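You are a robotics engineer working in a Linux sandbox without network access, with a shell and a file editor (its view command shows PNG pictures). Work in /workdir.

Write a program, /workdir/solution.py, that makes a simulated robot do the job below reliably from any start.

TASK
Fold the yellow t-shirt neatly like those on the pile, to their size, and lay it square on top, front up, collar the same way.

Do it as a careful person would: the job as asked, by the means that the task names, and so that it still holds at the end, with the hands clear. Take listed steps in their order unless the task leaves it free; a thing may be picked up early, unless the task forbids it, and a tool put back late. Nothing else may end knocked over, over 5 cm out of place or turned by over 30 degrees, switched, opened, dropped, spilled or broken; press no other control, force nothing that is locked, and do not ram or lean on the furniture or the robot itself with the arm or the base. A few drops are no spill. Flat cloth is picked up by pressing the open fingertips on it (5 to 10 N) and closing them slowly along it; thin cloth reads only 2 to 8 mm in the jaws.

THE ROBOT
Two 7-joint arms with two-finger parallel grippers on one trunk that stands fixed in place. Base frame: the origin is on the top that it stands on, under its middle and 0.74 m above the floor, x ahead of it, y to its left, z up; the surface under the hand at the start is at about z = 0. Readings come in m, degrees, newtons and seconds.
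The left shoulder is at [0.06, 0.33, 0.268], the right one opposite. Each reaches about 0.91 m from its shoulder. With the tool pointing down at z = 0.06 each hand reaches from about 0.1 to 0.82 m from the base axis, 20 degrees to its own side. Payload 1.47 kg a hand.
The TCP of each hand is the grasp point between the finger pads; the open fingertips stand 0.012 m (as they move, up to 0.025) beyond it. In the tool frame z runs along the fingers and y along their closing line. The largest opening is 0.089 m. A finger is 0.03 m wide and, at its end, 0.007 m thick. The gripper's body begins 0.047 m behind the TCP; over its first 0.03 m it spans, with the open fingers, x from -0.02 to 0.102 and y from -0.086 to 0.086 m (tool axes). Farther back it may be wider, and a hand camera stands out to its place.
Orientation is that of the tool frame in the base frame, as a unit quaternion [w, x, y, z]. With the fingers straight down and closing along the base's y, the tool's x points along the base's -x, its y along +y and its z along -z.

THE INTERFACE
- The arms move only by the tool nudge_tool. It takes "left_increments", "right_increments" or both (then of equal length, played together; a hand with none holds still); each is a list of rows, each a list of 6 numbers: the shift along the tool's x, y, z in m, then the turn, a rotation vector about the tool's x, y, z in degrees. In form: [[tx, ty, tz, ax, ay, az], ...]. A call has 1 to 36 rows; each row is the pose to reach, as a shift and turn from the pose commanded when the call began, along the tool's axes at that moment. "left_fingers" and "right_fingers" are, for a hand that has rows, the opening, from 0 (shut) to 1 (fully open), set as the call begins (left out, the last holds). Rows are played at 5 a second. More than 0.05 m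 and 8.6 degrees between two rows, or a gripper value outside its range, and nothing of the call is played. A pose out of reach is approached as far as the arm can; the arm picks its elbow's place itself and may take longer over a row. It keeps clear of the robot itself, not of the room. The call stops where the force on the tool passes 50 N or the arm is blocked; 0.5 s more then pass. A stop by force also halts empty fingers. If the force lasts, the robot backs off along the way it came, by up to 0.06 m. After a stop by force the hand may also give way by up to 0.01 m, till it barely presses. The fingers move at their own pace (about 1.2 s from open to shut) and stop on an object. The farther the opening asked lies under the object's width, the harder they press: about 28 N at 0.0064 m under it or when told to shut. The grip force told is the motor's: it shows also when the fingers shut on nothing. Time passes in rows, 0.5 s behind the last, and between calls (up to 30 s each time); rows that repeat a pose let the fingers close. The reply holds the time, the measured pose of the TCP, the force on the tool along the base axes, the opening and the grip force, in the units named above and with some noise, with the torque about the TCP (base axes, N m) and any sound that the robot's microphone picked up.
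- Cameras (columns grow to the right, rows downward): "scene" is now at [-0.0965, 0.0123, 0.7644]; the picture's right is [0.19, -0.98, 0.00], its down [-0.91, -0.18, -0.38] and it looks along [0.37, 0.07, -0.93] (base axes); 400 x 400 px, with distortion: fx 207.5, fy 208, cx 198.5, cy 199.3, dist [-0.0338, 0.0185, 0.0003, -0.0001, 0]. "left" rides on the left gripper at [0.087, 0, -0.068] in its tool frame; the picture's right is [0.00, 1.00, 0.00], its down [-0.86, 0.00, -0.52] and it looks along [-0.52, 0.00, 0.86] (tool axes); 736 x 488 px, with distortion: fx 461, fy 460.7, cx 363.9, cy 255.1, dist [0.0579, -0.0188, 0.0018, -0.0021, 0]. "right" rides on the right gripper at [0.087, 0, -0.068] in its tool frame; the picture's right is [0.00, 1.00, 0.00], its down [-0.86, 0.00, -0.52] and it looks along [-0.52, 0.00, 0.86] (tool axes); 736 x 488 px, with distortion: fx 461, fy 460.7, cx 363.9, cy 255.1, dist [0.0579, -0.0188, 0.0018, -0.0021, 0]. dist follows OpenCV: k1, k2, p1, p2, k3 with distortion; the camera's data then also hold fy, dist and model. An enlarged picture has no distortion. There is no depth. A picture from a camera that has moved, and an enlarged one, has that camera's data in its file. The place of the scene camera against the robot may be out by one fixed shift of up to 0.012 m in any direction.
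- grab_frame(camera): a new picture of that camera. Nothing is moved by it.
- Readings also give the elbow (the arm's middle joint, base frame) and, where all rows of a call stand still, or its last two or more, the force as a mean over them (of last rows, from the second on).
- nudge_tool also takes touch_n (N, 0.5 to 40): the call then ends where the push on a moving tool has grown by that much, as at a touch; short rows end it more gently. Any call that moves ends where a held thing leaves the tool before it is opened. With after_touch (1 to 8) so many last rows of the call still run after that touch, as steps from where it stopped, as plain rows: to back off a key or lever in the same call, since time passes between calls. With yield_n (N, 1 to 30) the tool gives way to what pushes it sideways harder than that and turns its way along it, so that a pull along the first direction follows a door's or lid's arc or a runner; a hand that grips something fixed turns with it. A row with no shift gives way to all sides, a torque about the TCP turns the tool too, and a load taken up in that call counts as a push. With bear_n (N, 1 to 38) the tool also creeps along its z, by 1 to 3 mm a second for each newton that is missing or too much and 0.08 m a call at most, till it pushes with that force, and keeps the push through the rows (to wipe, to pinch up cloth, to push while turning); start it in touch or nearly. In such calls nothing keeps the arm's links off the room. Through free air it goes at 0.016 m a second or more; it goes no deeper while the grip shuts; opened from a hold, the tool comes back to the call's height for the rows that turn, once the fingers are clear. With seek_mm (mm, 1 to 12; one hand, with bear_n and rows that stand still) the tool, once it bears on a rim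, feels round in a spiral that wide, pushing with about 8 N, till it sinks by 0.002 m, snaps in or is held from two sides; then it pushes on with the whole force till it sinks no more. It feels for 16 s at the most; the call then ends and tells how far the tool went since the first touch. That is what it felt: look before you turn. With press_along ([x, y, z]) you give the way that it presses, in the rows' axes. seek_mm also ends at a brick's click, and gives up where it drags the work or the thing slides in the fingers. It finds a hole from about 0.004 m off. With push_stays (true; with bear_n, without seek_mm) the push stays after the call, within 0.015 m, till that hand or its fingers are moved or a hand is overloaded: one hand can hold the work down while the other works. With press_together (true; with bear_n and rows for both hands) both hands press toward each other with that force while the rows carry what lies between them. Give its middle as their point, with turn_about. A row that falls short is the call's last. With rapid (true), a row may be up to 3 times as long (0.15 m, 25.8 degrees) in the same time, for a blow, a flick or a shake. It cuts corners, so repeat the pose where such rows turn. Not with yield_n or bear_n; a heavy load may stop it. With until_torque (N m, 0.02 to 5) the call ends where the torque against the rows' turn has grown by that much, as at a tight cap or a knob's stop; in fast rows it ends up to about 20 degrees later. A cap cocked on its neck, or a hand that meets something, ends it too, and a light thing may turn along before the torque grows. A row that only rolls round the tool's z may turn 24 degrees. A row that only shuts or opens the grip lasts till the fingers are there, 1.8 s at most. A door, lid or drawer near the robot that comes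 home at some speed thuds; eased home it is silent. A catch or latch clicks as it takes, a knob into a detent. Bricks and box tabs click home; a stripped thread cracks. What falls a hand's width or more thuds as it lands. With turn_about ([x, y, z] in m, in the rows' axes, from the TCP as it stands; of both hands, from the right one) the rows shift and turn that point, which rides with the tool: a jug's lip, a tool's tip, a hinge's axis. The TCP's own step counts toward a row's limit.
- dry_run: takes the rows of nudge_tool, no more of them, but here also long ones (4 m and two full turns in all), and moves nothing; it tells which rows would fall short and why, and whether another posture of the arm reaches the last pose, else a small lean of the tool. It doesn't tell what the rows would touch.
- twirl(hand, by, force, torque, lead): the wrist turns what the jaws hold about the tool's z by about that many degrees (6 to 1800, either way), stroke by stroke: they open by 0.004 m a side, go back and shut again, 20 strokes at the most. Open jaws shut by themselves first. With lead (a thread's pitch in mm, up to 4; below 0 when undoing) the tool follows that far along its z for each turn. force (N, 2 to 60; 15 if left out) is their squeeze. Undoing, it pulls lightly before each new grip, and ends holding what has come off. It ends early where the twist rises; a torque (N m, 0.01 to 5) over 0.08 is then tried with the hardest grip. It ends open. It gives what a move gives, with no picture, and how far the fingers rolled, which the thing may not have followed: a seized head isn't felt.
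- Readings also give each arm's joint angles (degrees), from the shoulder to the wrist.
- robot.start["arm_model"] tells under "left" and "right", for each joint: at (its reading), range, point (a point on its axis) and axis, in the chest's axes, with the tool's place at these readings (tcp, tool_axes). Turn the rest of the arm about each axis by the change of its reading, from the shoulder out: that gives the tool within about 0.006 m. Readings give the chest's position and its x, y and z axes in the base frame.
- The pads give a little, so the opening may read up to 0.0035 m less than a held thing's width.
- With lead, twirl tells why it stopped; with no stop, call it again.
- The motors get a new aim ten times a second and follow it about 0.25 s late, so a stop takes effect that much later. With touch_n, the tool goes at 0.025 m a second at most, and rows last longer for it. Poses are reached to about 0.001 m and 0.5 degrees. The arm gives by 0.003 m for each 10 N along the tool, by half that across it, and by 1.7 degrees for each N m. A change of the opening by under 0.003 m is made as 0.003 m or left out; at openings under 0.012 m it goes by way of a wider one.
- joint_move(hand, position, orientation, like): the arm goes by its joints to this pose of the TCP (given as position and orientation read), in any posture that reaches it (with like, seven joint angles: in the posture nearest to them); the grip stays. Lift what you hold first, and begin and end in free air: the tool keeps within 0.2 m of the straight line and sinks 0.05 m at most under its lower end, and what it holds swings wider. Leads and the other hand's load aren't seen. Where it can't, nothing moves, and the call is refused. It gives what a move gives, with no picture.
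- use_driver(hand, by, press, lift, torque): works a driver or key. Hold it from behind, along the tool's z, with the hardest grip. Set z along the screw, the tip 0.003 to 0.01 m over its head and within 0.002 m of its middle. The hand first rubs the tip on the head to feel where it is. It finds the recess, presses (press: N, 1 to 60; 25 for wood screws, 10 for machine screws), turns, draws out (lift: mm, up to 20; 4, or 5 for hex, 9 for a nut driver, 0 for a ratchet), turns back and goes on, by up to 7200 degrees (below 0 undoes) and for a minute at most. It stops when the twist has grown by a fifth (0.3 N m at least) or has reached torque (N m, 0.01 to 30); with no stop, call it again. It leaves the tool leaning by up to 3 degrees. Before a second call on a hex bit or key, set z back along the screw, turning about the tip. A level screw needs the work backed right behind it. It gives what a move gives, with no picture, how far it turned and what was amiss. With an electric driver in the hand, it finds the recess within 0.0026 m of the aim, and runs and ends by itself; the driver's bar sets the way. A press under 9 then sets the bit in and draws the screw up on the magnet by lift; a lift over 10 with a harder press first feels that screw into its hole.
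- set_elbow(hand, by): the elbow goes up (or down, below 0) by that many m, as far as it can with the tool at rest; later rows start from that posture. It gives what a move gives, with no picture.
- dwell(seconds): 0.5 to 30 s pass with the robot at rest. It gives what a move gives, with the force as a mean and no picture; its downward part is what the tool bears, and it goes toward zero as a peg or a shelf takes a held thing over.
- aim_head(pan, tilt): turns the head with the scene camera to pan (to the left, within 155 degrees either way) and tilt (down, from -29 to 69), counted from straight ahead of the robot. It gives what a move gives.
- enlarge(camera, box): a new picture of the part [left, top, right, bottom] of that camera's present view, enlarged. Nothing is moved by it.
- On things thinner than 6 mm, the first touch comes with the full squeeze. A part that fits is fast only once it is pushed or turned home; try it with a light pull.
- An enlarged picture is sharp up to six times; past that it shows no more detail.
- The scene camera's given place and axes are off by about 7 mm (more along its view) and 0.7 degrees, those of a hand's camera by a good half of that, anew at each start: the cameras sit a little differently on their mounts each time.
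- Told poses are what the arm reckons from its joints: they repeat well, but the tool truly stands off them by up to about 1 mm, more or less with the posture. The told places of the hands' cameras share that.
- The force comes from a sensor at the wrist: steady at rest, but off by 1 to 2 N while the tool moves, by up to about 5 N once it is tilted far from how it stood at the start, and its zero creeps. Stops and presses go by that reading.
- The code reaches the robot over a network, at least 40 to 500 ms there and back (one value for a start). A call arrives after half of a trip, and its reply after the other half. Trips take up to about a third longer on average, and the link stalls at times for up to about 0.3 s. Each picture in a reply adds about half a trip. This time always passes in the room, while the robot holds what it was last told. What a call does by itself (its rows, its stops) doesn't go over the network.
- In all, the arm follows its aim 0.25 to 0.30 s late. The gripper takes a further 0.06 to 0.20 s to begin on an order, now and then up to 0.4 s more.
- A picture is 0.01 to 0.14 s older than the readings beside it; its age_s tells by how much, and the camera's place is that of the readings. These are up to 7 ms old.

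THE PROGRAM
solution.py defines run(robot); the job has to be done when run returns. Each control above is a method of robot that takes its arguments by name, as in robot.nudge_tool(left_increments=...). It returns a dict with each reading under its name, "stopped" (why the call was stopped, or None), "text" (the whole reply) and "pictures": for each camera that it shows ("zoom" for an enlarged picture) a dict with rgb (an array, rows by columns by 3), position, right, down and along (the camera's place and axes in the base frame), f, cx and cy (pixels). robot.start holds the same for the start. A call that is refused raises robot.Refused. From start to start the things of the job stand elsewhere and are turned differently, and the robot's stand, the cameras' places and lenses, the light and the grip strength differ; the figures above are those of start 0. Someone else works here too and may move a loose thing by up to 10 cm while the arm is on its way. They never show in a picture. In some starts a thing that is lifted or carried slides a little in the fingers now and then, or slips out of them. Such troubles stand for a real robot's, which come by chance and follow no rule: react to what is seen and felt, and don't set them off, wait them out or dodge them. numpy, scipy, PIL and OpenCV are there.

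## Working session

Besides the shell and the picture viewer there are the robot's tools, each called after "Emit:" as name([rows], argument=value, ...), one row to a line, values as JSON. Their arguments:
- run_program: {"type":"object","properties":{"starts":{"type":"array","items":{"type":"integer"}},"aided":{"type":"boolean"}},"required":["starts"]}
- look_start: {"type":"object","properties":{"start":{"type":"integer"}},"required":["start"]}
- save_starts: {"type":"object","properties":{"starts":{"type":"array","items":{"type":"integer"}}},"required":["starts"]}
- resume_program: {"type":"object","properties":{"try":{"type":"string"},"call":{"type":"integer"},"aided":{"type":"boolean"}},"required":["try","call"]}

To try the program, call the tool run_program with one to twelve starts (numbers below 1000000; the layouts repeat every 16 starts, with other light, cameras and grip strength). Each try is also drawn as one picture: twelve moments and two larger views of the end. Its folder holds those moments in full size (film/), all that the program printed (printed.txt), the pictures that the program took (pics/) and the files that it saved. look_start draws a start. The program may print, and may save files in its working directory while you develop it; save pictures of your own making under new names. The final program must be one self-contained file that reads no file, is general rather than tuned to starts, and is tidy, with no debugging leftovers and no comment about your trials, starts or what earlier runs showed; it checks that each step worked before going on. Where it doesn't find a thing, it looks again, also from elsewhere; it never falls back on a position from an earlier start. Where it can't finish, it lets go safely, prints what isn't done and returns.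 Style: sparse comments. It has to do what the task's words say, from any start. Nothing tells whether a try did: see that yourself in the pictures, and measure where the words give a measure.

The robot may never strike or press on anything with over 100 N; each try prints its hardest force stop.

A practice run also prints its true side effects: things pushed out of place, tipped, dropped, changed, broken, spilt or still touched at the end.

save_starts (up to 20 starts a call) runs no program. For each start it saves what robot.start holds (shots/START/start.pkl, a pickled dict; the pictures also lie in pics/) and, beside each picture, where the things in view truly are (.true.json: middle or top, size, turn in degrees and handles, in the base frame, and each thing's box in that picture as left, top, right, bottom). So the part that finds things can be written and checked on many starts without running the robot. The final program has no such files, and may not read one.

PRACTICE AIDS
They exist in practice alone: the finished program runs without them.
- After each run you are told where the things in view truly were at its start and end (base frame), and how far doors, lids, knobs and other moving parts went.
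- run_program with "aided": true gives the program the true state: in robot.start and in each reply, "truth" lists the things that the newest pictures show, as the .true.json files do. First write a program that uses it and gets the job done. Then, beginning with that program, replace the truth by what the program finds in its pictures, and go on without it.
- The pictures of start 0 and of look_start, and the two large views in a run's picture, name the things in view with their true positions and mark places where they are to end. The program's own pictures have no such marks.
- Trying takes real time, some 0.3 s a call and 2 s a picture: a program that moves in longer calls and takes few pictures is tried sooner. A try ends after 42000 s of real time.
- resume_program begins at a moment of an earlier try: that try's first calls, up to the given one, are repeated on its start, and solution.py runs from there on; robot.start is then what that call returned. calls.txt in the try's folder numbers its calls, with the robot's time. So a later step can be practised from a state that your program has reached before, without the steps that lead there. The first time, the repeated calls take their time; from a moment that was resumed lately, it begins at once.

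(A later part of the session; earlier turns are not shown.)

```bash
cd /workdir/dev; cat p1.py p2.py
```

```text
"""Spread the yellow t-shirt front up, tuck its sides under, and lay it on the pile folded in half."""
import cv2
import numpy as np
from scipy import linalg, ndimage, optimize, stats
from scipy.spatial.transform import Rotation

HANDS = ("left", "right")
SIDE = {"left": 1, "right": -1}
BASE = {"left": np.array([0.06, 0.33]), "right": np.array([0.06, -0.33])}
SHOULDER_Z = 0.268
UPPER_ARM, FOREARM = 0.298, 0.351
TIP = 0.0243            # fingertips beyond the TCP, with the jaws nearly shut
WRIST = 0.271           # fingertips to the wrist, along the tool
WRIST_OFFSET = 0.076
MAX_TWIST = 160.0       # of the hand against the arm's direction
OPEN = 0.089

# Balls that stand for the robot's shape: x, y, z and radius.
HAND_BALLS = np.array([[0, 0, -0.02, 0.022], [0, 0.035, -0.08, 0.028], [0, -0.035, -0.08, 0.028],
                       [0, 0, -0.12, 0.045], [0.082, 0, -0.1, 0.035], [0, 0, -0.19, 0.047], [0, 0, -0.27, 0.055]])
FIXED_BALLS = {hand: np.array([[0, 0, z, 0.035] for z in np.arange(0.02, 0.4, 0.06)] + [[-0.08, 0, 0.78, 0.09]]
                              + [[*base, z, 0.07] for base in BASE.values() for z in (0.04, 0.15)]
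                              + [[*base, 0.26, 0.085 if owner == hand else 0.1] for owner, base in BASE.items()])
               for hand in HANDS}


class Trouble(Exception):
    """A step did not work."""


def unit(deg):
    return np.stack([np.cos(np.radians(deg)), np.sin(np.radians(deg))], -1)


def angle(v):
    return np.degrees(np.arctan2(v[..., 1], v[..., 0]))


def wrap(deg, period=360.0):
    return (deg + period / 2) % period - period / 2


def norm(v):
    return np.sqrt(np.sum(np.square(v), -1))


def dot(a, b):
    return np.sum(a * b, -1)


def left_of(v):
    return np.stack([-v[..., 1], v[..., 0]], -1)


def over(x):
    return np.maximum(x, 0)


def joined(*parts):
    """Joins vectors and numbers along the last axis; the first part is a vector."""
    parts = [np.asarray(part, float) for part in parts]
    shape = np.broadcast_shapes(parts[0].shape[:-1], *(part.shape for part in parts[1:]))
    return np.concatenate([np.broadcast_to(parts[0], shape + parts[0].shape[-1:]),
                           *(np.broadcast_to(part, shape)[..., None] for part in parts[1:])], -1)


def inside(polygon, points):
    """How far the points lie inside a convex polygon; negative outside."""
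    edges = np.roll(polygon, -1, 0) - polygon
    normals = left_of(edges) / norm(edges)[:, None] * np.sign(dot(left_of(edges[0]), edges[1]))
    return np.min(points @ normals.T - dot(polygon, normals), -1)


# A pose is [x, y, z of the fingertips, heading of the hand camera, lean of the fingers along x and y].

def axes(poses):
    """The tool's x, y and z axes, as rows."""
    lean = np.radians(poses[..., 4:])
    tilt = norm(lean)
    z = joined(np.sinc(tilt / np.pi)[..., None] * lean, -np.cos(tilt))
    flat = joined(unit(poses[..., 3]), 0)
    x = flat - (dot(flat, z) / (1 - z[..., 2]))[..., None] * (z - (0, 0, 1))
    return np.stack([x, np.cross(z, x), z], -2)


def azimuth(hand, xy):
    return angle(np.asarray(xy)[..., :2] - BASE[hand])


def skeleton(hand, tips, pointing):
    """Elbow and wrist from the shoulder, and by how much the arm is overstretched or the elbow swings back."""
    flange = tips - (*BASE[hand], SHOULDER_Z) - WRIST * pointing
    out = joined(flange[..., :2] / norm(flange[..., :2])[..., None], 0)
    aside = out - pointing * dot(out, pointing)[..., None]
    wrist = flange - WRIST_OFFSET * aside / norm(aside)[..., None]
    span = norm(wrist)
    rise = np.arctan2(wrist[..., 2], dot(wrist, out)) + np.arccos(
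        np.clip((UPPER_ARM ** 2 + span ** 2 - FOREARM ** 2) / (2 * UPPER_ARM * span), -1, 1))
    elbow = UPPER_ARM * joined(out[..., :2] * np.cos(rise)[..., None], np.sin(rise))
    return elbow, wrist, over(span - 0.63) + over(0.125 - span) + over(-0.135 - dot(elbow, out))


def upright(hand, tips, heading):
    """The most upright poses in reach."""
    out = unit(azimuth(hand, tips))
    tilts = np.arange(-36.0, 46.0, 3.0)
    pointing = joined(out[..., None, :] * np.sin(np.radians(tilts))[:, None], -np.cos(np.radians(tilts)))
    strain = skeleton(hand, np.asarray(tips)[..., None, :], pointing)[2]
    tilt = tilts[np.argmin(strain + 2e-4 * abs(tilts), -1)]
    return joined(tips, heading, tilt * out[..., 0], tilt * out[..., 1])


def overlap(a, b):
    """How deep two sets of balls reach into each other."""
    a, b = a[..., :, None, :], b[..., None, :, :]
    return np.max(a[..., 3] + b[..., 3] - norm(a[..., :3] - b[..., :3]), (-1, -2))


def faults(table, poses):
    """Everything that speaks against these poses of the hands, in metres."""
    found, balls = [], []
    for hand, pose in poses.items():
        frame = axes(pose)
        elbow, wrist, strain = skeleton(hand, pose[..., :3], frame[..., 2, :])
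        grip = joined(pose[..., None, :3] + HAND_BALLS[:, :3] @ frame, HAND_BALLS[:, 3])
        links = np.stack([elbow * 0.5] + [elbow + t * (wrist - elbow) for t in (0, 0.25, 0.5, 0.75, 1)], -2)
        balls.append(np.concatenate([grip, joined(links + (*BASE[hand], SHOULDER_Z), 0.06)], -2))
        twist = abs(pose[..., 3] - angle(wrist))
        beyond = np.max(grip[..., 3] - inside(table, grip[..., :2]), -1)
        found += [3 * strain, over(overlap(grip, FIXED_BALLS[hand]) + 0.02), 0.003 * over(twist - MAX_TWIST), 3 * over(beyond)]
    if len(balls) == 2:
        depth = overlap(*balls)
        found.append(over(depth + 0.02) + 5 * over(depth - 0.025))
    return np.stack(found, -1)


def eased(table, wished, still, level=False, stiff=False):
    """Bends the headings and leans of the paths as far as their faults demand.

    The hands in still stand where they are. With level, the fingertips end at one height.
    With stiff, the hands give way mainly by leaning along their closing lines.
    """
    hands, start = list(wished), np.stack(list(wished.values()), 1)
    count, size = len(start), 3 * len(hands)

    def poses(bend):
        bent = start + np.concatenate([0 * bend, bend], -1)
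        return {hand: bent[..., k, :] for k, hand in enumerate(hands)}

    def errors(bend):
        paths = poses(bend)
        rest = {hand: np.broadcast_to(pose, bend.shape[:-2] + (6,)) for hand, pose in still.items()}
        tilts = [dot(path[..., 4:], left_of(unit(path[..., 3]))) for path in paths.values()]
        uneven = 5 * level * (np.arange(count) == count - 1)[:, None] * np.stack(tilts, -1)
        twists = bend[..., 0], dot(bend[..., 1:], unit(start[..., 3]))
        return np.concatenate([1000 * faults(table, {**paths, **rest}), uneven, *(0.6 * stiff * t for t in twists)], -1)

    if abs(errors(np.zeros((count, len(hands), 3)))).max() < 1:
        return wished
    smooth = np.kron(np.vstack([0.1 * np.eye(count), 0.4 * (np.eye(count) - np.eye(count, k=-1))]), np.eye(size))

    def residuals(x):
        return np.concatenate([errors(x.reshape(count, -1, 3)).ravel(), smooth @ x])

    def slopes(x):
        tries = errors(x.reshape(count, -1, 3) + 0.2 * np.eye(size + 1, size).reshape(size + 1, 1, -1, 3))
        return np.vstack([linalg.block_diag(*np.moveaxis(tries[:-1] - tries[-1], 0, -1) / 0.2), smooth])

    plain = np.stack([upright(hand, path[:, :3], path[:, 3]) - path for hand, path in wished.items()], 1)[..., 3:]
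    first = min((share * plain.ravel() for share in (0, 0.5, 1)), key=lambda x: norm(residuals(x)))
    best = optimize.least_squares(residuals, first, slopes, x_scale=10, ftol=2e-4, max_nfev=50)
    return poses(best.x.reshape(count, -1, 3))


def stepped(now, goals, step, turn):
    """Cuts the hands' ways from now through their goals into rows of limited size."""
    keys = np.stack([np.vstack([now[hand], *way]) for hand, way in goals.items()], 1)
    rows = []
    for a, b in zip(keys, keys[1:]):
        tilt = np.radians(np.maximum(norm(a[:, 4:]), norm(b[:, 4:])))
        swing = norm((b - a)[:, 3:]) * np.sqrt(1 + np.sin(tilt / 2))
        count = max(1, int(np.ceil(max(norm((b - a)[:, :3]).max() / step, swing.max() / turn))))
        rows += list(np.linspace(a, b, count + 1)[1:])
    return dict(zip(goals, np.moveaxis(rows, 1, 0)))


class Arms:
    """Moves the two hands through poses in the base frame."""

    def __init__(self, robot, table):
        self.robot = robot
        self.table = table
        self.state = robot.start

    def call(self, name, **args):
        reply = getattr(self.robot, name)(**args)
        if "left_position" in reply:
            self.state = reply
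        return reply

    def frame(self, hand):
        w, x, y, z = self.state[hand + "_orientation"]
        return np.array(self.state[hand + "_position"]), Rotation.from_quat([x, y, z, w])

    def pose(self, hand):
        tcp, turn = self.frame(hand)
        axis = turn.apply([0, 0, 1])
        lean = axis[:2] / max(norm(axis[:2]), 1e-9) * np.degrees(np.arccos(np.clip(-axis[2], -1, 1)))
        erect = Rotation.from_rotvec([-lean[1], lean[0], 0], degrees=True) * turn
        rough = azimuth(hand, tcp) + SIDE[hand] * self.state[hand + "_joint angles"][6]
        heading = rough + wrap(angle(erect.apply([1, 0, 0])) - rough)
        return np.array([*(tcp + TIP * axis), heading, *lean])

    def poses(self):
        return {hand: self.pose(hand) for hand in HANDS}

    def width(self, hand):
        return self.state[hand + "_width"]

    def force(self, hand):
        return np.array(self.state[hand + "_force"])

    def play(self, paths, opening=None, **options):
        """Runs one pose a row. Returns why the robot stopped, or None."""
        for first in range(0, max(map(len, paths.values())), 36):
            args = dict(options)
            for hand, path in paths.items():
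                tcp, turn = self.frame(hand)
                path = path[first:first + 36]
                frames = axes(path)
                shifts = turn.inv().apply(path[:, :3] - TIP * frames[:, 2] - tcp)
                turns = (turn.inv() * Rotation.from_matrix(frames.transpose(0, 2, 1))).as_rotvec(degrees=True)
                args[hand + "_increments"] = np.hstack([shifts, turns]).tolist()
                if opening is not None:
                    args[hand + "_fingers"] = opening / OPEN
            stopped = self.call("nudge_tool", **args)["stopped"]
            if stopped:
                return stopped
        return None

    def swivel(self, hand):
        """How far the elbow has drifted from its highest place."""
        pose = self.pose(hand)
        elbow = skeleton(hand, pose[:3], axes(pose)[2])[0] + (*BASE[hand], SHOULDER_Z)
        return norm(elbow - self.state[hand + "_elbow"])

    def raise_elbows(self, paths):
        """Takes the drift out of an elbow that could swing back into the room on this path."""
        for hand, path in paths.items():
            room = skeleton(hand, path[:, :3], axes(path)[:, 2])[0][:, 0].min() + BASE[hand][0]
            if self.swivel(hand) > np.clip(room + 0.03, 0.025, 0.09):
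                self.call("set_elbow", hand=hand, by=0.15)

    def move(self, goals, opening=None, step=0.045, level=False, stiff=False, **options):
        """Takes each hand through its list of poses, in step with the other."""
        now = self.poses()
        still = {hand: now[hand] for hand in HANDS if hand not in goals}
        paths = eased(self.table, stepped(now, goals, step, 6.5), still, level, stiff)
        drift = np.max([abs(np.gradient(azimuth(hand, np.vstack([now[hand], path])))[1:])
                        * np.interp(norm(path[:, :2] - BASE[hand]), (0.3, 0.45), (1, 0.3))
                        for hand, path in paths.items()], 0)
        legs = (np.cumsum(drift) * 0.999 / (drift.sum() + 1e-9) * np.ceil(drift.sum() / 22)).astype(int)
        for rows in np.split(np.arange(len(legs)), np.flatnonzero(np.diff(legs)) + 1):
            leg = {hand: path[rows] for hand, path in paths.items()}
            self.raise_elbows(leg)
            stopped = self.play(stepped(self.poses(), leg, 0.046, 8.2), opening, **options)
            if stopped:
                return stopped
        return None

    def travel(self, hand, pose):
        """Takes an empty hand through free air, and ends with the elbow at its highest."""
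        ends = np.array([self.pose(hand), pose])
        ways, reach = np.linspace(*azimuth(hand, ends), 12), np.linspace(*norm(ends[:, :2] - BASE[hand]), 12)
        arc = np.linspace(*ends, 12)
        arc[:, :2] = BASE[hand] + reach[:, None] * unit(ways)
        risk = faults(self.table, {name: arc if name == hand else np.tile(self.pose(name), (12, 1)) for name in HANDS}).sum(-1)
        if risk.max() < risk[[0, -1]].max() + 0.005:
            frame = axes(pose)
            x, y, z, w = Rotation.from_matrix(frame.T).as_quat()
            like = [-SIDE[hand] * ways[-1], -20, 0, 120, 0, 80, SIDE[hand] * (pose[3] - ways[-1])]
            try:
                return self.call("joint_move", hand=hand, position=(pose[:3] - TIP * frame[2]).tolist(),
                                 orientation=[w, x, y, z], like=like)["stopped"]
            except self.robot.Refused:
                pass
        return self.move({hand: [pose]})

    def stay(self, hands, rows, opening=None, **options):
        for hand in hands:
            options[hand + "_increments"] = [[0.0] * 6] * rows
            if opening is not None:
                options[hand + "_fingers"] = opening / OPEN
        return self.call("nudge_tool", **options)["stopped"]


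def project(camera, points):
    turn = np.array([camera["right"], camera["down"], camera["along"]])
    x, y, z = np.moveaxis((points - np.asarray(camera["position"])) @ turn.T, -1, 0)
    x, y = x / np.maximum(z, 1e-3), y / np.maximum(z, 1e-3)
    if camera.get("dist") is not None:
        k1, k2, p1, p2, k3 = camera["dist"]
        r2 = np.minimum(x * x + y * y, 3.0)
        scale = 1 + k1 * r2 + k2 * r2 ** 2 + k3 * r2 ** 3
        x, y = (x * scale + 2 * p1 * x * y + p2 * (r2 + 2 * x * x),
                y * scale + p1 * (r2 + 2 * y * y) + 2 * p2 * x * y)
    return np.stack([camera["f"] * x + camera["cx"], camera.get("fy", camera["f"]) * y + camera["cy"]], -1)


def corrected(camera, fix):
    turn = Rotation.from_rotvec(fix[3:])
    return {**camera, "position": camera["position"] + fix[:3],
            **{name: turn.apply(camera[name]) for name in ("right", "down", "along")}}


def sample(picture, points):
    uv = project(picture, points).astype(np.float32)
    return cv2.remap(picture["rgb"], uv[..., 0], uv[..., 1], cv2.INTER_LINEAR)


def tint(rgb):
    """Logarithms of red over green, blue over green, and green."""
    log = np.log(cv2.GaussianBlur(rgb.astype(np.float32), (0, 0), 0.7) + 4)
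    return np.stack([log[..., 0] - log[..., 1], log[..., 2] - log[..., 1], log[..., 1]], -1)


def disc(radius):
    return cv2.getStructuringElement(cv2.MORPH_ELLIPSE, (2 * radius + 1,) * 2)


def opened(mask, radius):
    return cv2.morphologyEx(mask.astype(np.uint8), cv2.MORPH_OPEN, disc(radius)) > 0


def closed(mask, radius):
    return cv2.morphologyEx(mask.astype(np.uint8), cv2.MORPH_CLOSE, disc(radius)) > 0


def largest(mask):
    labels, count = ndimage.label(mask)
    return labels == 1 + np.argmax(np.bincount(labels.ravel())[1:]) if count else mask


class Grid:
    """A square raster on the table: rows run along x, columns along y."""

    def __init__(self, centre, half, cell):
        self.cell = cell
        self.origin = np.asarray(centre, float) - half
        self.size = int(round(2 * half / cell))
        self.xy = self.origin + cell * np.moveaxis(np.indices((self.size,) * 2), 0, -1)

    def draw(self, polygon):
        mask = np.zeros((self.size,) * 2, np.uint8)
        corners = np.round((polygon - self.origin)[:, ::-1] / self.cell * 16).astype(np.int32)
        return cv2.fillPoly(mask, [corners], 1, shift=4) > 0

    def outline(self, mask):
        contours, _ = cv2.findContours(mask.astype(np.uint8), cv2.RETR_EXTERNAL, cv2.CHAIN_APPROX_NONE)
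        return self.origin + self.cell * max(contours, key=len)[:, 0, ::-1]

    def read(self, values, points):
        index = np.moveaxis((points - self.origin) / self.cell, -1, 0)
        return ndimage.map_coordinates(values, index, order=1, mode="nearest")


def find_table(picture):
    """The table top's corners and its tint."""
    grid = Grid((0.25, 0.0), 1.0, 0.005)
    colour = tint(sample(picture, joined(grid.xy, 0)))
    wood = np.median(colour[np.all(abs(grid.xy - (0.32, 0)) < (0.2, 0.3), -1)], 0)
    smooth = cv2.GaussianBlur(colour, (0, 0), 1.0)
    edge = np.sqrt(sum(np.sum(g ** 2, -1) for g in np.gradient(smooth, axis=(0, 1))))
    top = largest(opened(np.all(abs(colour - wood) < (0.08, 0.1, 0.45), -1) & (edge < 0.025), 3))
    centre, size, turn = cv2.minAreaRect(grid.xy[top].astype(np.float32))
    return cv2.boxPoints((centre, (size[0] + 0.015, size[1] + 0.015), turn)).astype(float), wood


def find_tips(picture, pose):
    """Where an edge of the shut fingertips is, where the picture shows it, and how well it matches."""
    across, along = np.meshgrid(0.0005 * np.arange(-120, 121), 0.0005 * np.arange(-150, 91))
    points = pose[:3] + joined([-0.007], across, along) @ axes(pose)
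    light = sample(picture, points).max(-1).astype(np.float32)
    dark = -np.clip(light / max(np.percentile(light, 70), 1), 0.35, 0.7)
    y, z = across[90:166, 80:161], along[90:166, 80:161]
    shape = (abs(y) < 0.006) & (z < 0) | (abs(y) < 0.013) & (z < -0.0125)
    score = cv2.matchTemplate(dark.astype(np.float32), shape.astype(np.float32), cv2.TM_CCOEFF_NORMED)
    row, column = np.unravel_index(np.argmax(score), score.shape)
    return points[150, 120], points[row + 60, column + 40], score.max()


def camera_fix(sightings):
    """The shift and turn of the scene camera that explain where the fingertips were seen."""
    def errors(fix):
        misses = [(project(corrected(picture, fix), true) - project(picture, seen)) / picture["f"] / 0.0015
                  for picture, true, seen in sightings]
        return np.concatenate([*misses, fix[:3] / 0.008, fix[3:] / 0.012])
    return optimize.least_squares(errors, np.zeros(6), x_scale=0.01, loss="soft_l1").x
```

```bash
cd /workdir/dev; cat p3.py
```

```text
CLOTH_TOP, PILE_TOP, PACKET_TOP = 0.008, 0.042, 0.06
LENGTH = 0.435          # of the shirt, from its neck to its hem
HULL = 0.162            # from the neck down to the hull of the printed boat
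SAIL_SLANT = 10.0       # the larger sail stands to one side of the mast
# Half of the flat shirt's outline: across from its middle line, and down from its neck.
HALF_SHIRT = np.array([(0.054, 0), (0.13, 0.04), (0.215, 0.085), (0.185, 0.175), (0.157, 0.18), (0.157, LENGTH)])
SHIRT = np.vstack([HALF_SHIRT, HALF_SHIRT[::-1] * (-1, 1)])
STRIP = np.array([(0.054, 0), (0.09, 0.02), (0.09, LENGTH), (-0.09, LENGTH), (-0.09, 0.02), (-0.054, 0)])
SQUARE = np.array([(1, 1), (1, -1), (-1, -1), (-1, 1)])
BOTH = np.array([1, -1])


class Frame:
    """Places on a shirt: across to the left of its collar's direction, and down from its neck."""

    def __init__(self, neck, heading):
        self.neck, self.heading = np.asarray(neck, float), np.asarray(heading, float)
        self.up = unit(heading)
        self.across = left_of(self.up)

    def __getitem__(self, index):
        return Frame(self.neck[index], self.heading[index])

    def at(self, across, down):
        return self.neck + np.asarray(across)[..., None] * self.across - np.asarray(down)[..., None] * self.up

    def local(self, points):
        return dot(points - self.neck, self.across), dot(self.neck - points, self.up)


class Pile(Frame):
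    def __init__(self, neck, heading, width, length):
        super().__init__(neck, heading)
        self.width, self.length = width, length
        self.corners = self.at(SQUARE[:, 0] * width / 2, (1 + SQUARE[:, 1]) * length / 2)


def yellow(colour):
    return (colour[..., 1] < -0.28) & (colour[..., 0] > -0.1)


def blue(colour):
    return (colour[..., 1] > 0.35) & (colour[..., 0] < -0.25) & (colour[..., 1] + 0.35 * colour[..., 0] > 0.2)


def red(colour):
    return colour[..., 0] > 0.4


def white(colour):
    return (colour[..., 1] > 0.05) & (colour[..., 2] > 0.05) & (colour[..., 0] > -0.22)


def bare(colour):
    return np.all(abs(colour - (0, 0, -0.2)) < (0.08, 0.1, 0.45), -1)


def find_boat(grid, colour, mask):
    """The rough frame of a shirt whose print shows, or None."""
    hull = largest(opened(red(colour) & mask, 1))
    if hull.sum() * grid.cell ** 2 < 4e-4:
        return None
    middle = grid.xy[hull].mean(0)
    sails = opened(white(colour) & mask & (norm(grid.xy - middle) < 0.08), 1)
    if sails.sum() * grid.cell ** 2 < 6e-4:
        return None
    heading = angle(grid.xy[sails].mean(0) - middle) + SAIL_SLANT
    return Frame(middle + HULL * unit(heading), heading)


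class Cloth:
    """The yellow shirt as seen from above."""

    def __init__(self, grid, mask, boat=None):
        self.grid, self.mask, self.boat = grid, mask, boat
        self.points = grid.xy[mask]
        self.outline = grid.outline(mask)
        self.centre = self.points.mean(0)
        self.distance = grid.cell * (ndimage.distance_transform_edt(~mask) - ndimage.distance_transform_edt(mask))

    def inward(self, point, reach=0.03):
        way = self.points[norm(self.points - point) < reach].mean(0) - point
        return way / norm(way)

    def farthest(self, way):
        return self.outline[np.argmax(self.outline @ way)]

    def ends(self):
        rim = self.outline[::2]
        return rim[list(np.unravel_index(np.argmax(norm(rim[:, None] - rim)), (len(rim),) * 2))]

    def gaps(self, points):
        """How far the points lie outside the outline; negative inside."""
        return self.grid.read(self.distance, points)

    def reach(self, starts, way):
        """How far the cloth goes on from each start."""
        steps = np.arange(0, 0.5, 0.001)
        return steps[np.argmax(self.gaps(starts[..., None, :] + steps[:, None] * way) > 0, -1)]

    def edge(self, starts, way, inset=0):
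        return starts + (self.reach(starts, way) - inset)[..., None] * way

    def sides(self, frame, downs):
        """How far it reaches to the left and to the right of the frame's middle line."""
        return np.array([self.reach(frame.at(0, downs), side * frame.across) for side in BOTH])

    def fit(self, guess, shape):
        """The frame near the guess in which the shape lies best on the outline."""
        rim = np.concatenate(np.linspace(shape, np.roll(shape, -1, 0), 6, endpoint=False)).T
        fits = [optimize.least_squares(lambda x: self.gaps(Frame(x[:2], x[2]).at(*rim)),
                                       [*(guess.at(0, HULL) + HULL * unit(heading)), heading],
                                       loss="soft_l1", f_scale=0.005, x_scale=(0.01, 0.01, 3))
                for heading in guess.heading + np.array([0, -12, 12])]
        x = min(fits, key=lambda fit: fit.cost).x
        return Frame(x[:2], x[2])

    def squared(self, guess, shape, downs):
        """The frame midway between the sides, with its neck at the collar's end."""
        frame = self.fit(guess, shape)
        left, right = self.sides(frame, downs)
        slope, shift = stats.siegelslopes((left - right) / 2, downs)
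        frame = Frame(frame.at(shift, 0), frame.heading - np.degrees(slope))
        across, down = frame.local(self.outline)
        collar = [down[abs(across - 0.05 * side) < 0.03].min(initial=1) for side in BOTH]
        return Frame(frame.at(0, np.mean(collar)), frame.heading)

    def off_middle(self, frame):
        return frame.local(self.boat.at(0, HULL))[0] if self.boat else 0.0

    def as_flat(self, guess):
        """Its frame as a spread shirt, and how far it is from lying flat: under 1 is good."""
        downs = np.linspace(0.23, 0.38, 7)
        frame = self.squared(guess, SHIRT, downs)
        lengths = [self.reach(frame.at(0.09 * BOTH, 0.2), way * frame.up) for way in BOTH]
        flaws = [(self.sides(frame, downs) - 0.157) / 0.022, (lengths[0] - 0.175) / 0.025, (lengths[1] + 0.2 - LENGTH) / 0.03,
                 self.off_middle(frame) / 0.016]
        return frame, np.array([np.max(np.abs(flaw)) for flaw in flaws])

    def as_strip(self, guess, width):
        """Its frame with the sides tucked under, and how far it is from a neat strip: under 1 is good."""
        downs = np.linspace(0.06, 0.39, 12)
        frame = self.squared(guess, STRIP, downs)
        sides = self.sides(frame, downs)
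        across, down = frame.local(self.outline)
        flaws = [(sides.sum(0).mean() - width) / 0.035, (abs(across).max() - sides.mean()) / 0.025, (down.max() - LENGTH) / 0.03,
                 self.off_middle(frame) / 0.022]
        return frame, np.abs(flaws)


class Eyes:
    """Finds the pile and the shirt."""

    def __init__(self, arms, wood):
        self.arms, self.wood = arms, wood
        self.fix = np.zeros(6)
        self.scene = None

    def grab(self):
        return corrected(self.arms.call("grab_frame", camera="scene")["pictures"]["scene"], self.fix)

    def look(self):
        self.scene = self.grab()

    def zoom(self, points):
        uv = project(self.scene, points)
        limit = np.array(self.scene["rgb"].shape[1::-1]) - 1
        half = np.clip(np.ptp(uv, axis=0).max() / 2, 33, limit.min() / 2)
        middle = np.clip((uv.min(0) + uv.max(0)) / 2, half, limit - half)
        box = [int(v) for v in (*(middle - half), *(middle + half))]
        return corrected(self.arms.call("enlarge", camera="scene", box=box)["pictures"]["zoom"], self.fix)

    def colours(self, picture, grid, z):
        return tint(sample(picture, joined(grid.xy, z))) - self.wood

    def patch(self, test, z):
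        """The largest patch on the table that passes the test, on a coarse raster."""
        grid = Grid(self.arms.table.mean(0), 0.8, 0.005)
        return grid, largest(closed(opened(test(self.colours(self.scene, grid, z)) & grid.draw(self.arms.table), 1), 4))

    def close_up(self, test, z):
        """A fine raster round that patch, and its colours."""
        coarse, patch = self.patch(test, z)
        if patch.sum() * coarse.cell ** 2 < 0.008:
            raise Trouble(f"the {test.__name__} shirt is not in sight")
        low, high = coarse.xy[patch].min(0) - 0.04, coarse.xy[patch].max(0) + 0.04
        grid = Grid((low + high) / 2, max(high - low) / 2, 0.0015)
        hull = coarse.outline(cv2.dilate(patch.astype(np.uint8), disc(8)))
        return grid, self.colours(self.zoom(joined(hull, z)), grid, z)

    def moved(self, test, z):
        """Whether a new picture shows the bare table where that patch was."""
        grid, patch = self.patch(test, z)
        return opened(patch & bare(self.colours(self.grab(), grid, z)), 2).sum() * grid.cell ** 2 > 0.0012

    def pile(self):
        grid, colour = self.close_up(blue, PILE_TOP - 0.006)
        top = ndimage.binary_fill_holes(largest(opened(blue(colour), 2)))
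        boat = find_boat(grid, colour, cv2.erode(top.astype(np.uint8), disc(10)) > 0)
        if not boat:
            raise Trouble("the front of the pile's top shirt is hidden")
        rim = grid.outline(top)

        def box(heading):
            across, down = Frame((0, 0), heading).local(rim)
            return np.percentile(across, [4, 96]) + (-0.006, 0.006), np.percentile(down, [0.5, 96]) + (-0.005, 0.005)

        heading = min(boat.heading + np.arange(-15, 15, 0.5), key=lambda h: np.prod(np.ptp(box(h), axis=1)))
        across, down = box(heading)
        return Pile(Frame((0, 0), heading).at(across.mean(), down[0]), wrap(heading), np.ptp(across), np.ptp(down))

    def cloth(self, z=CLOTH_TOP):
        grid, colour = self.close_up(yellow, z)
        plain = opened(yellow(colour) & grid.draw(self.arms.table), 1)
        printed = closed(plain, 20) & (red(colour) | blue(colour) | white(colour))
        mask = ndimage.binary_fill_holes(largest(closed(plain | opened(printed, 2), 3)))
        return Cloth(grid, mask, find_boat(grid, colour, mask))

    def carved(self, cloth, hand):
        """Takes away what the hand's camera shows to be bare table, so that raised folds do not widen the outline."""
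        rgb = sample(self.arms.call("grab_frame", camera=hand)["pictures"][hand], joined(cloth.grid.xy, 0.004))
        colour, lit = tint(rgb), rgb.max(-1) > 50
        if (lit & ~cloth.mask).sum() < 1000:
            return cloth
        colour -= np.median(colour[lit & ~cloth.mask], 0)
        table = lit & np.all(abs(colour - (0, 0, -0.25)) < (0.12, 0.2, 0.5), -1)
        table = cv2.erode(largest(opened(table, 2)).astype(np.uint8), disc(2)) > 0
        return Cloth(cloth.grid, largest(opened(cloth.mask & ~table, 2)))


# A line is [x, y, z of the middle between the fingertips, turn, width].
# At a turn of 0 the left hand is straight to the left of the right one.

def line_between(left, right, z):
    return joined((left + right) / 2, z, wrap(angle(left - right) - 90), norm(left - right))


def tips_of(line):
    half = line[..., 4:] / 2 * unit(line[..., 3] + 90)
    return {hand: joined(line[..., :2] + SIDE[hand] * half, line[..., 2]) for hand in HANDS}


def lines_along(frame, facing, width, path):
    """Lines across the frame at each (down, z). With a facing of 1, the left hand is on the frame's left."""
    return [joined(frame.at(0, down), z, wrap(frame.heading + 90 * (facing - 1)), width) for down, z in path]


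def within_twist(hand, tips, heading):
    way = azimuth(hand, tips)
    return way + np.clip(heading - way, -MAX_TWIST, MAX_TWIST)


def cramp(hand, tips):
    """How much too near the robot the fingertips are for the elbow to stay in front."""
    own, other, post = (norm(tips[..., :2] - at) for at in (BASE[hand], BASE[hand] * (1, -1), 0))
    return (0.02 * over(own - 0.6) + 0.25 * over(0.31 - own) + over(0.27 - own)
            + 0.1 * over(0.32 - other) + over(0.26 - other) + 0.1 * over(0.22 - post))


def grips(table, lines, skew=0):
    """The four ways to pinch at the first line, and what each costs on all lines.

    A way is each hand's heading against the line's turn. With no skew, the jaws close across the line.
    """
    offsets, cost = {}, 0
    for k, line in enumerate(lines):
        line, poses, down = line[..., None, :], {}, k in (0, len(lines) - 1)
        for (hand, tips), flips in zip(tips_of(line).items(), ([0, 0, 180, 180], [0, 180, 0, 180])):
            if k == 0:
                way = azimuth(hand, tips) - line[..., 3]
                offsets[hand] = way + wrap(90 + skew + np.array(flips) - way)
            heading = offsets[hand] + line[..., 3]
            pose = poses[hand] = upright(hand, tips, within_twist(hand, tips, heading))
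            lean, uneven = norm(pose[..., 4:]), abs(dot(pose[..., 4:], left_of(unit(heading))))
            cost = cost + cramp(hand, tips) + 1e-4 * lean + 1e-3 * over(lean - (12 if k == 0 else 30)) + 5e-5 * over(abs(heading - azimuth(hand, tips)) - 130)
            cost = cost + (3e-4 + 1.5e-3 * down) * abs(pose[..., 3] - heading) + 1e-3 * down * uneven
        turn = abs(line[..., 3])
        cost = cost + faults(table, poses).sum(-1) + 2e-4 * over(turn - 60) + 3e-3 * over(turn - 90)
    return offsets, cost


def least_cost(table, *lines, skew=0):
    return grips(table, lines, skew)[1].min(-1)


def crowding(table, pile, points):
    """How far cloth at these points would come too near the table's edge, the pile or the robot."""
    posts = np.array([BASE["left"], BASE["right"], (0.02, 0)])
    rooms = np.min([inside(table, points), -inside(pile.corners, points) - 0.01,
                    np.minimum(points[..., 0] - 0.04, norm(points[..., None, :] - posts).min(-1) - 0.07)], -1)
    return np.tensordot((2, 4, 2), over(0.012 - rooms), 1) + 0.15 * over(0.05 - rooms.min(0))


def placements(table, pile, footprint, hands):
    """Frames in which the footprint (across, down) fits on the table and the hands end clear of the pile, and their costs."""
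    rim = np.concatenate(np.linspace(footprint, np.roll(footprint, -1, 0), 3, endpoint=False))
    points = np.concatenate([rim, (rim[::3] + footprint.mean(0)) / 2, [footprint.mean(0)]])
    x, y, heading = np.mgrid[0.06:0.8:0.02, -0.6:0.61:0.02, -180:180:10].reshape(3, -1)
    frames = Frame(joined(x[:, None], y), heading)
    frames = frames[inside(table, frames.neck) > 0]
    cost = crowding(table, pile, frames[:, None].at(*points.T))
    cost += 4 * over(0.035 + inside(pile.corners, frames[:, None].at(*hands))).max(-1)
    best = np.argsort(cost)[:max(np.sum(cost < 0.02), 2500)]
    return frames[best], cost[best]


class Lay:
    """A way to lay held cloth down: the hands' path as (down, z), and the frames in which it may be run.

    A frame's neck is where the hands end, and its heading is the way they travel.
    The sequel tells what each frame will cost in the next step.
    """

    def __init__(self, table, path, width, frames, costs, sequel=None, skew=0):
        self.table, self.path, self.width, self.sequel, self.skew = table, path, width, sequel, skew
        self.frames, self.costs = frames, costs

    def best(self, facing, start=None):
        """The cheapest plan with this facing, from a pinch at the start line if there is one."""
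        keep = np.flatnonzero(abs(wrap(self.frames.heading + 90 * (facing - 1))) <= 110)[:4000]
        if not len(keep):
            return None
        lines = lines_along(self.frames[keep], facing, self.width, [self.path[k] for k in (0, len(self.path) // 2, -1)])
        start = lines[0] if start is None else start
        offsets, cost = grips(self.table, [start, (start + lines[0]) / 2, *lines], self.skew)
        shift = lines[0] - start
        cost = cost + (self.costs[keep] + 0.01 * norm(shift[:, :2]) + 3e-5 * abs(shift[:, 3]))[:, None]
        short = np.argsort(cost.min(-1))[:1200]
        keep, cost = keep[short], cost[short]
        if self.sequel:
            cost = cost + self.sequel(self.frames[keep])[:, None]
        row, way = np.unravel_index(np.argmin(cost), cost.shape)
        return Plan(cost[row, way], start, {hand: offsets[hand][..., way] for hand in HANDS}, self.frames[keep[row]], facing)

    def plan(self, spots, lead):
        """The best plan to pinch at two spots. The side of them to which lead points goes ahead."""
        starts = [line_between(*ends, 0) for ends in (spots, spots[::-1])]
        plans = [self.best(np.sign(dot(lead, unit(start[3]))), start) for start in starts if abs(start[3]) <= 120]
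        if not any(plans):
            raise Trouble("the hands cannot lay the cloth from there")
        return min(filter(None, plans), key=lambda plan: plan.cost)


class Plan:
    """Where the hands pinch and how they are turned, and the frame in which they then lay the cloth."""

    def __init__(self, cost, line, offsets, frame, facing):
        self.cost, self.line, self.offsets, self.frame, self.facing = cost, line, offsets, frame, facing

    def lines(self, width, path):
        return lines_along(self.frame, self.facing, width, path)
```

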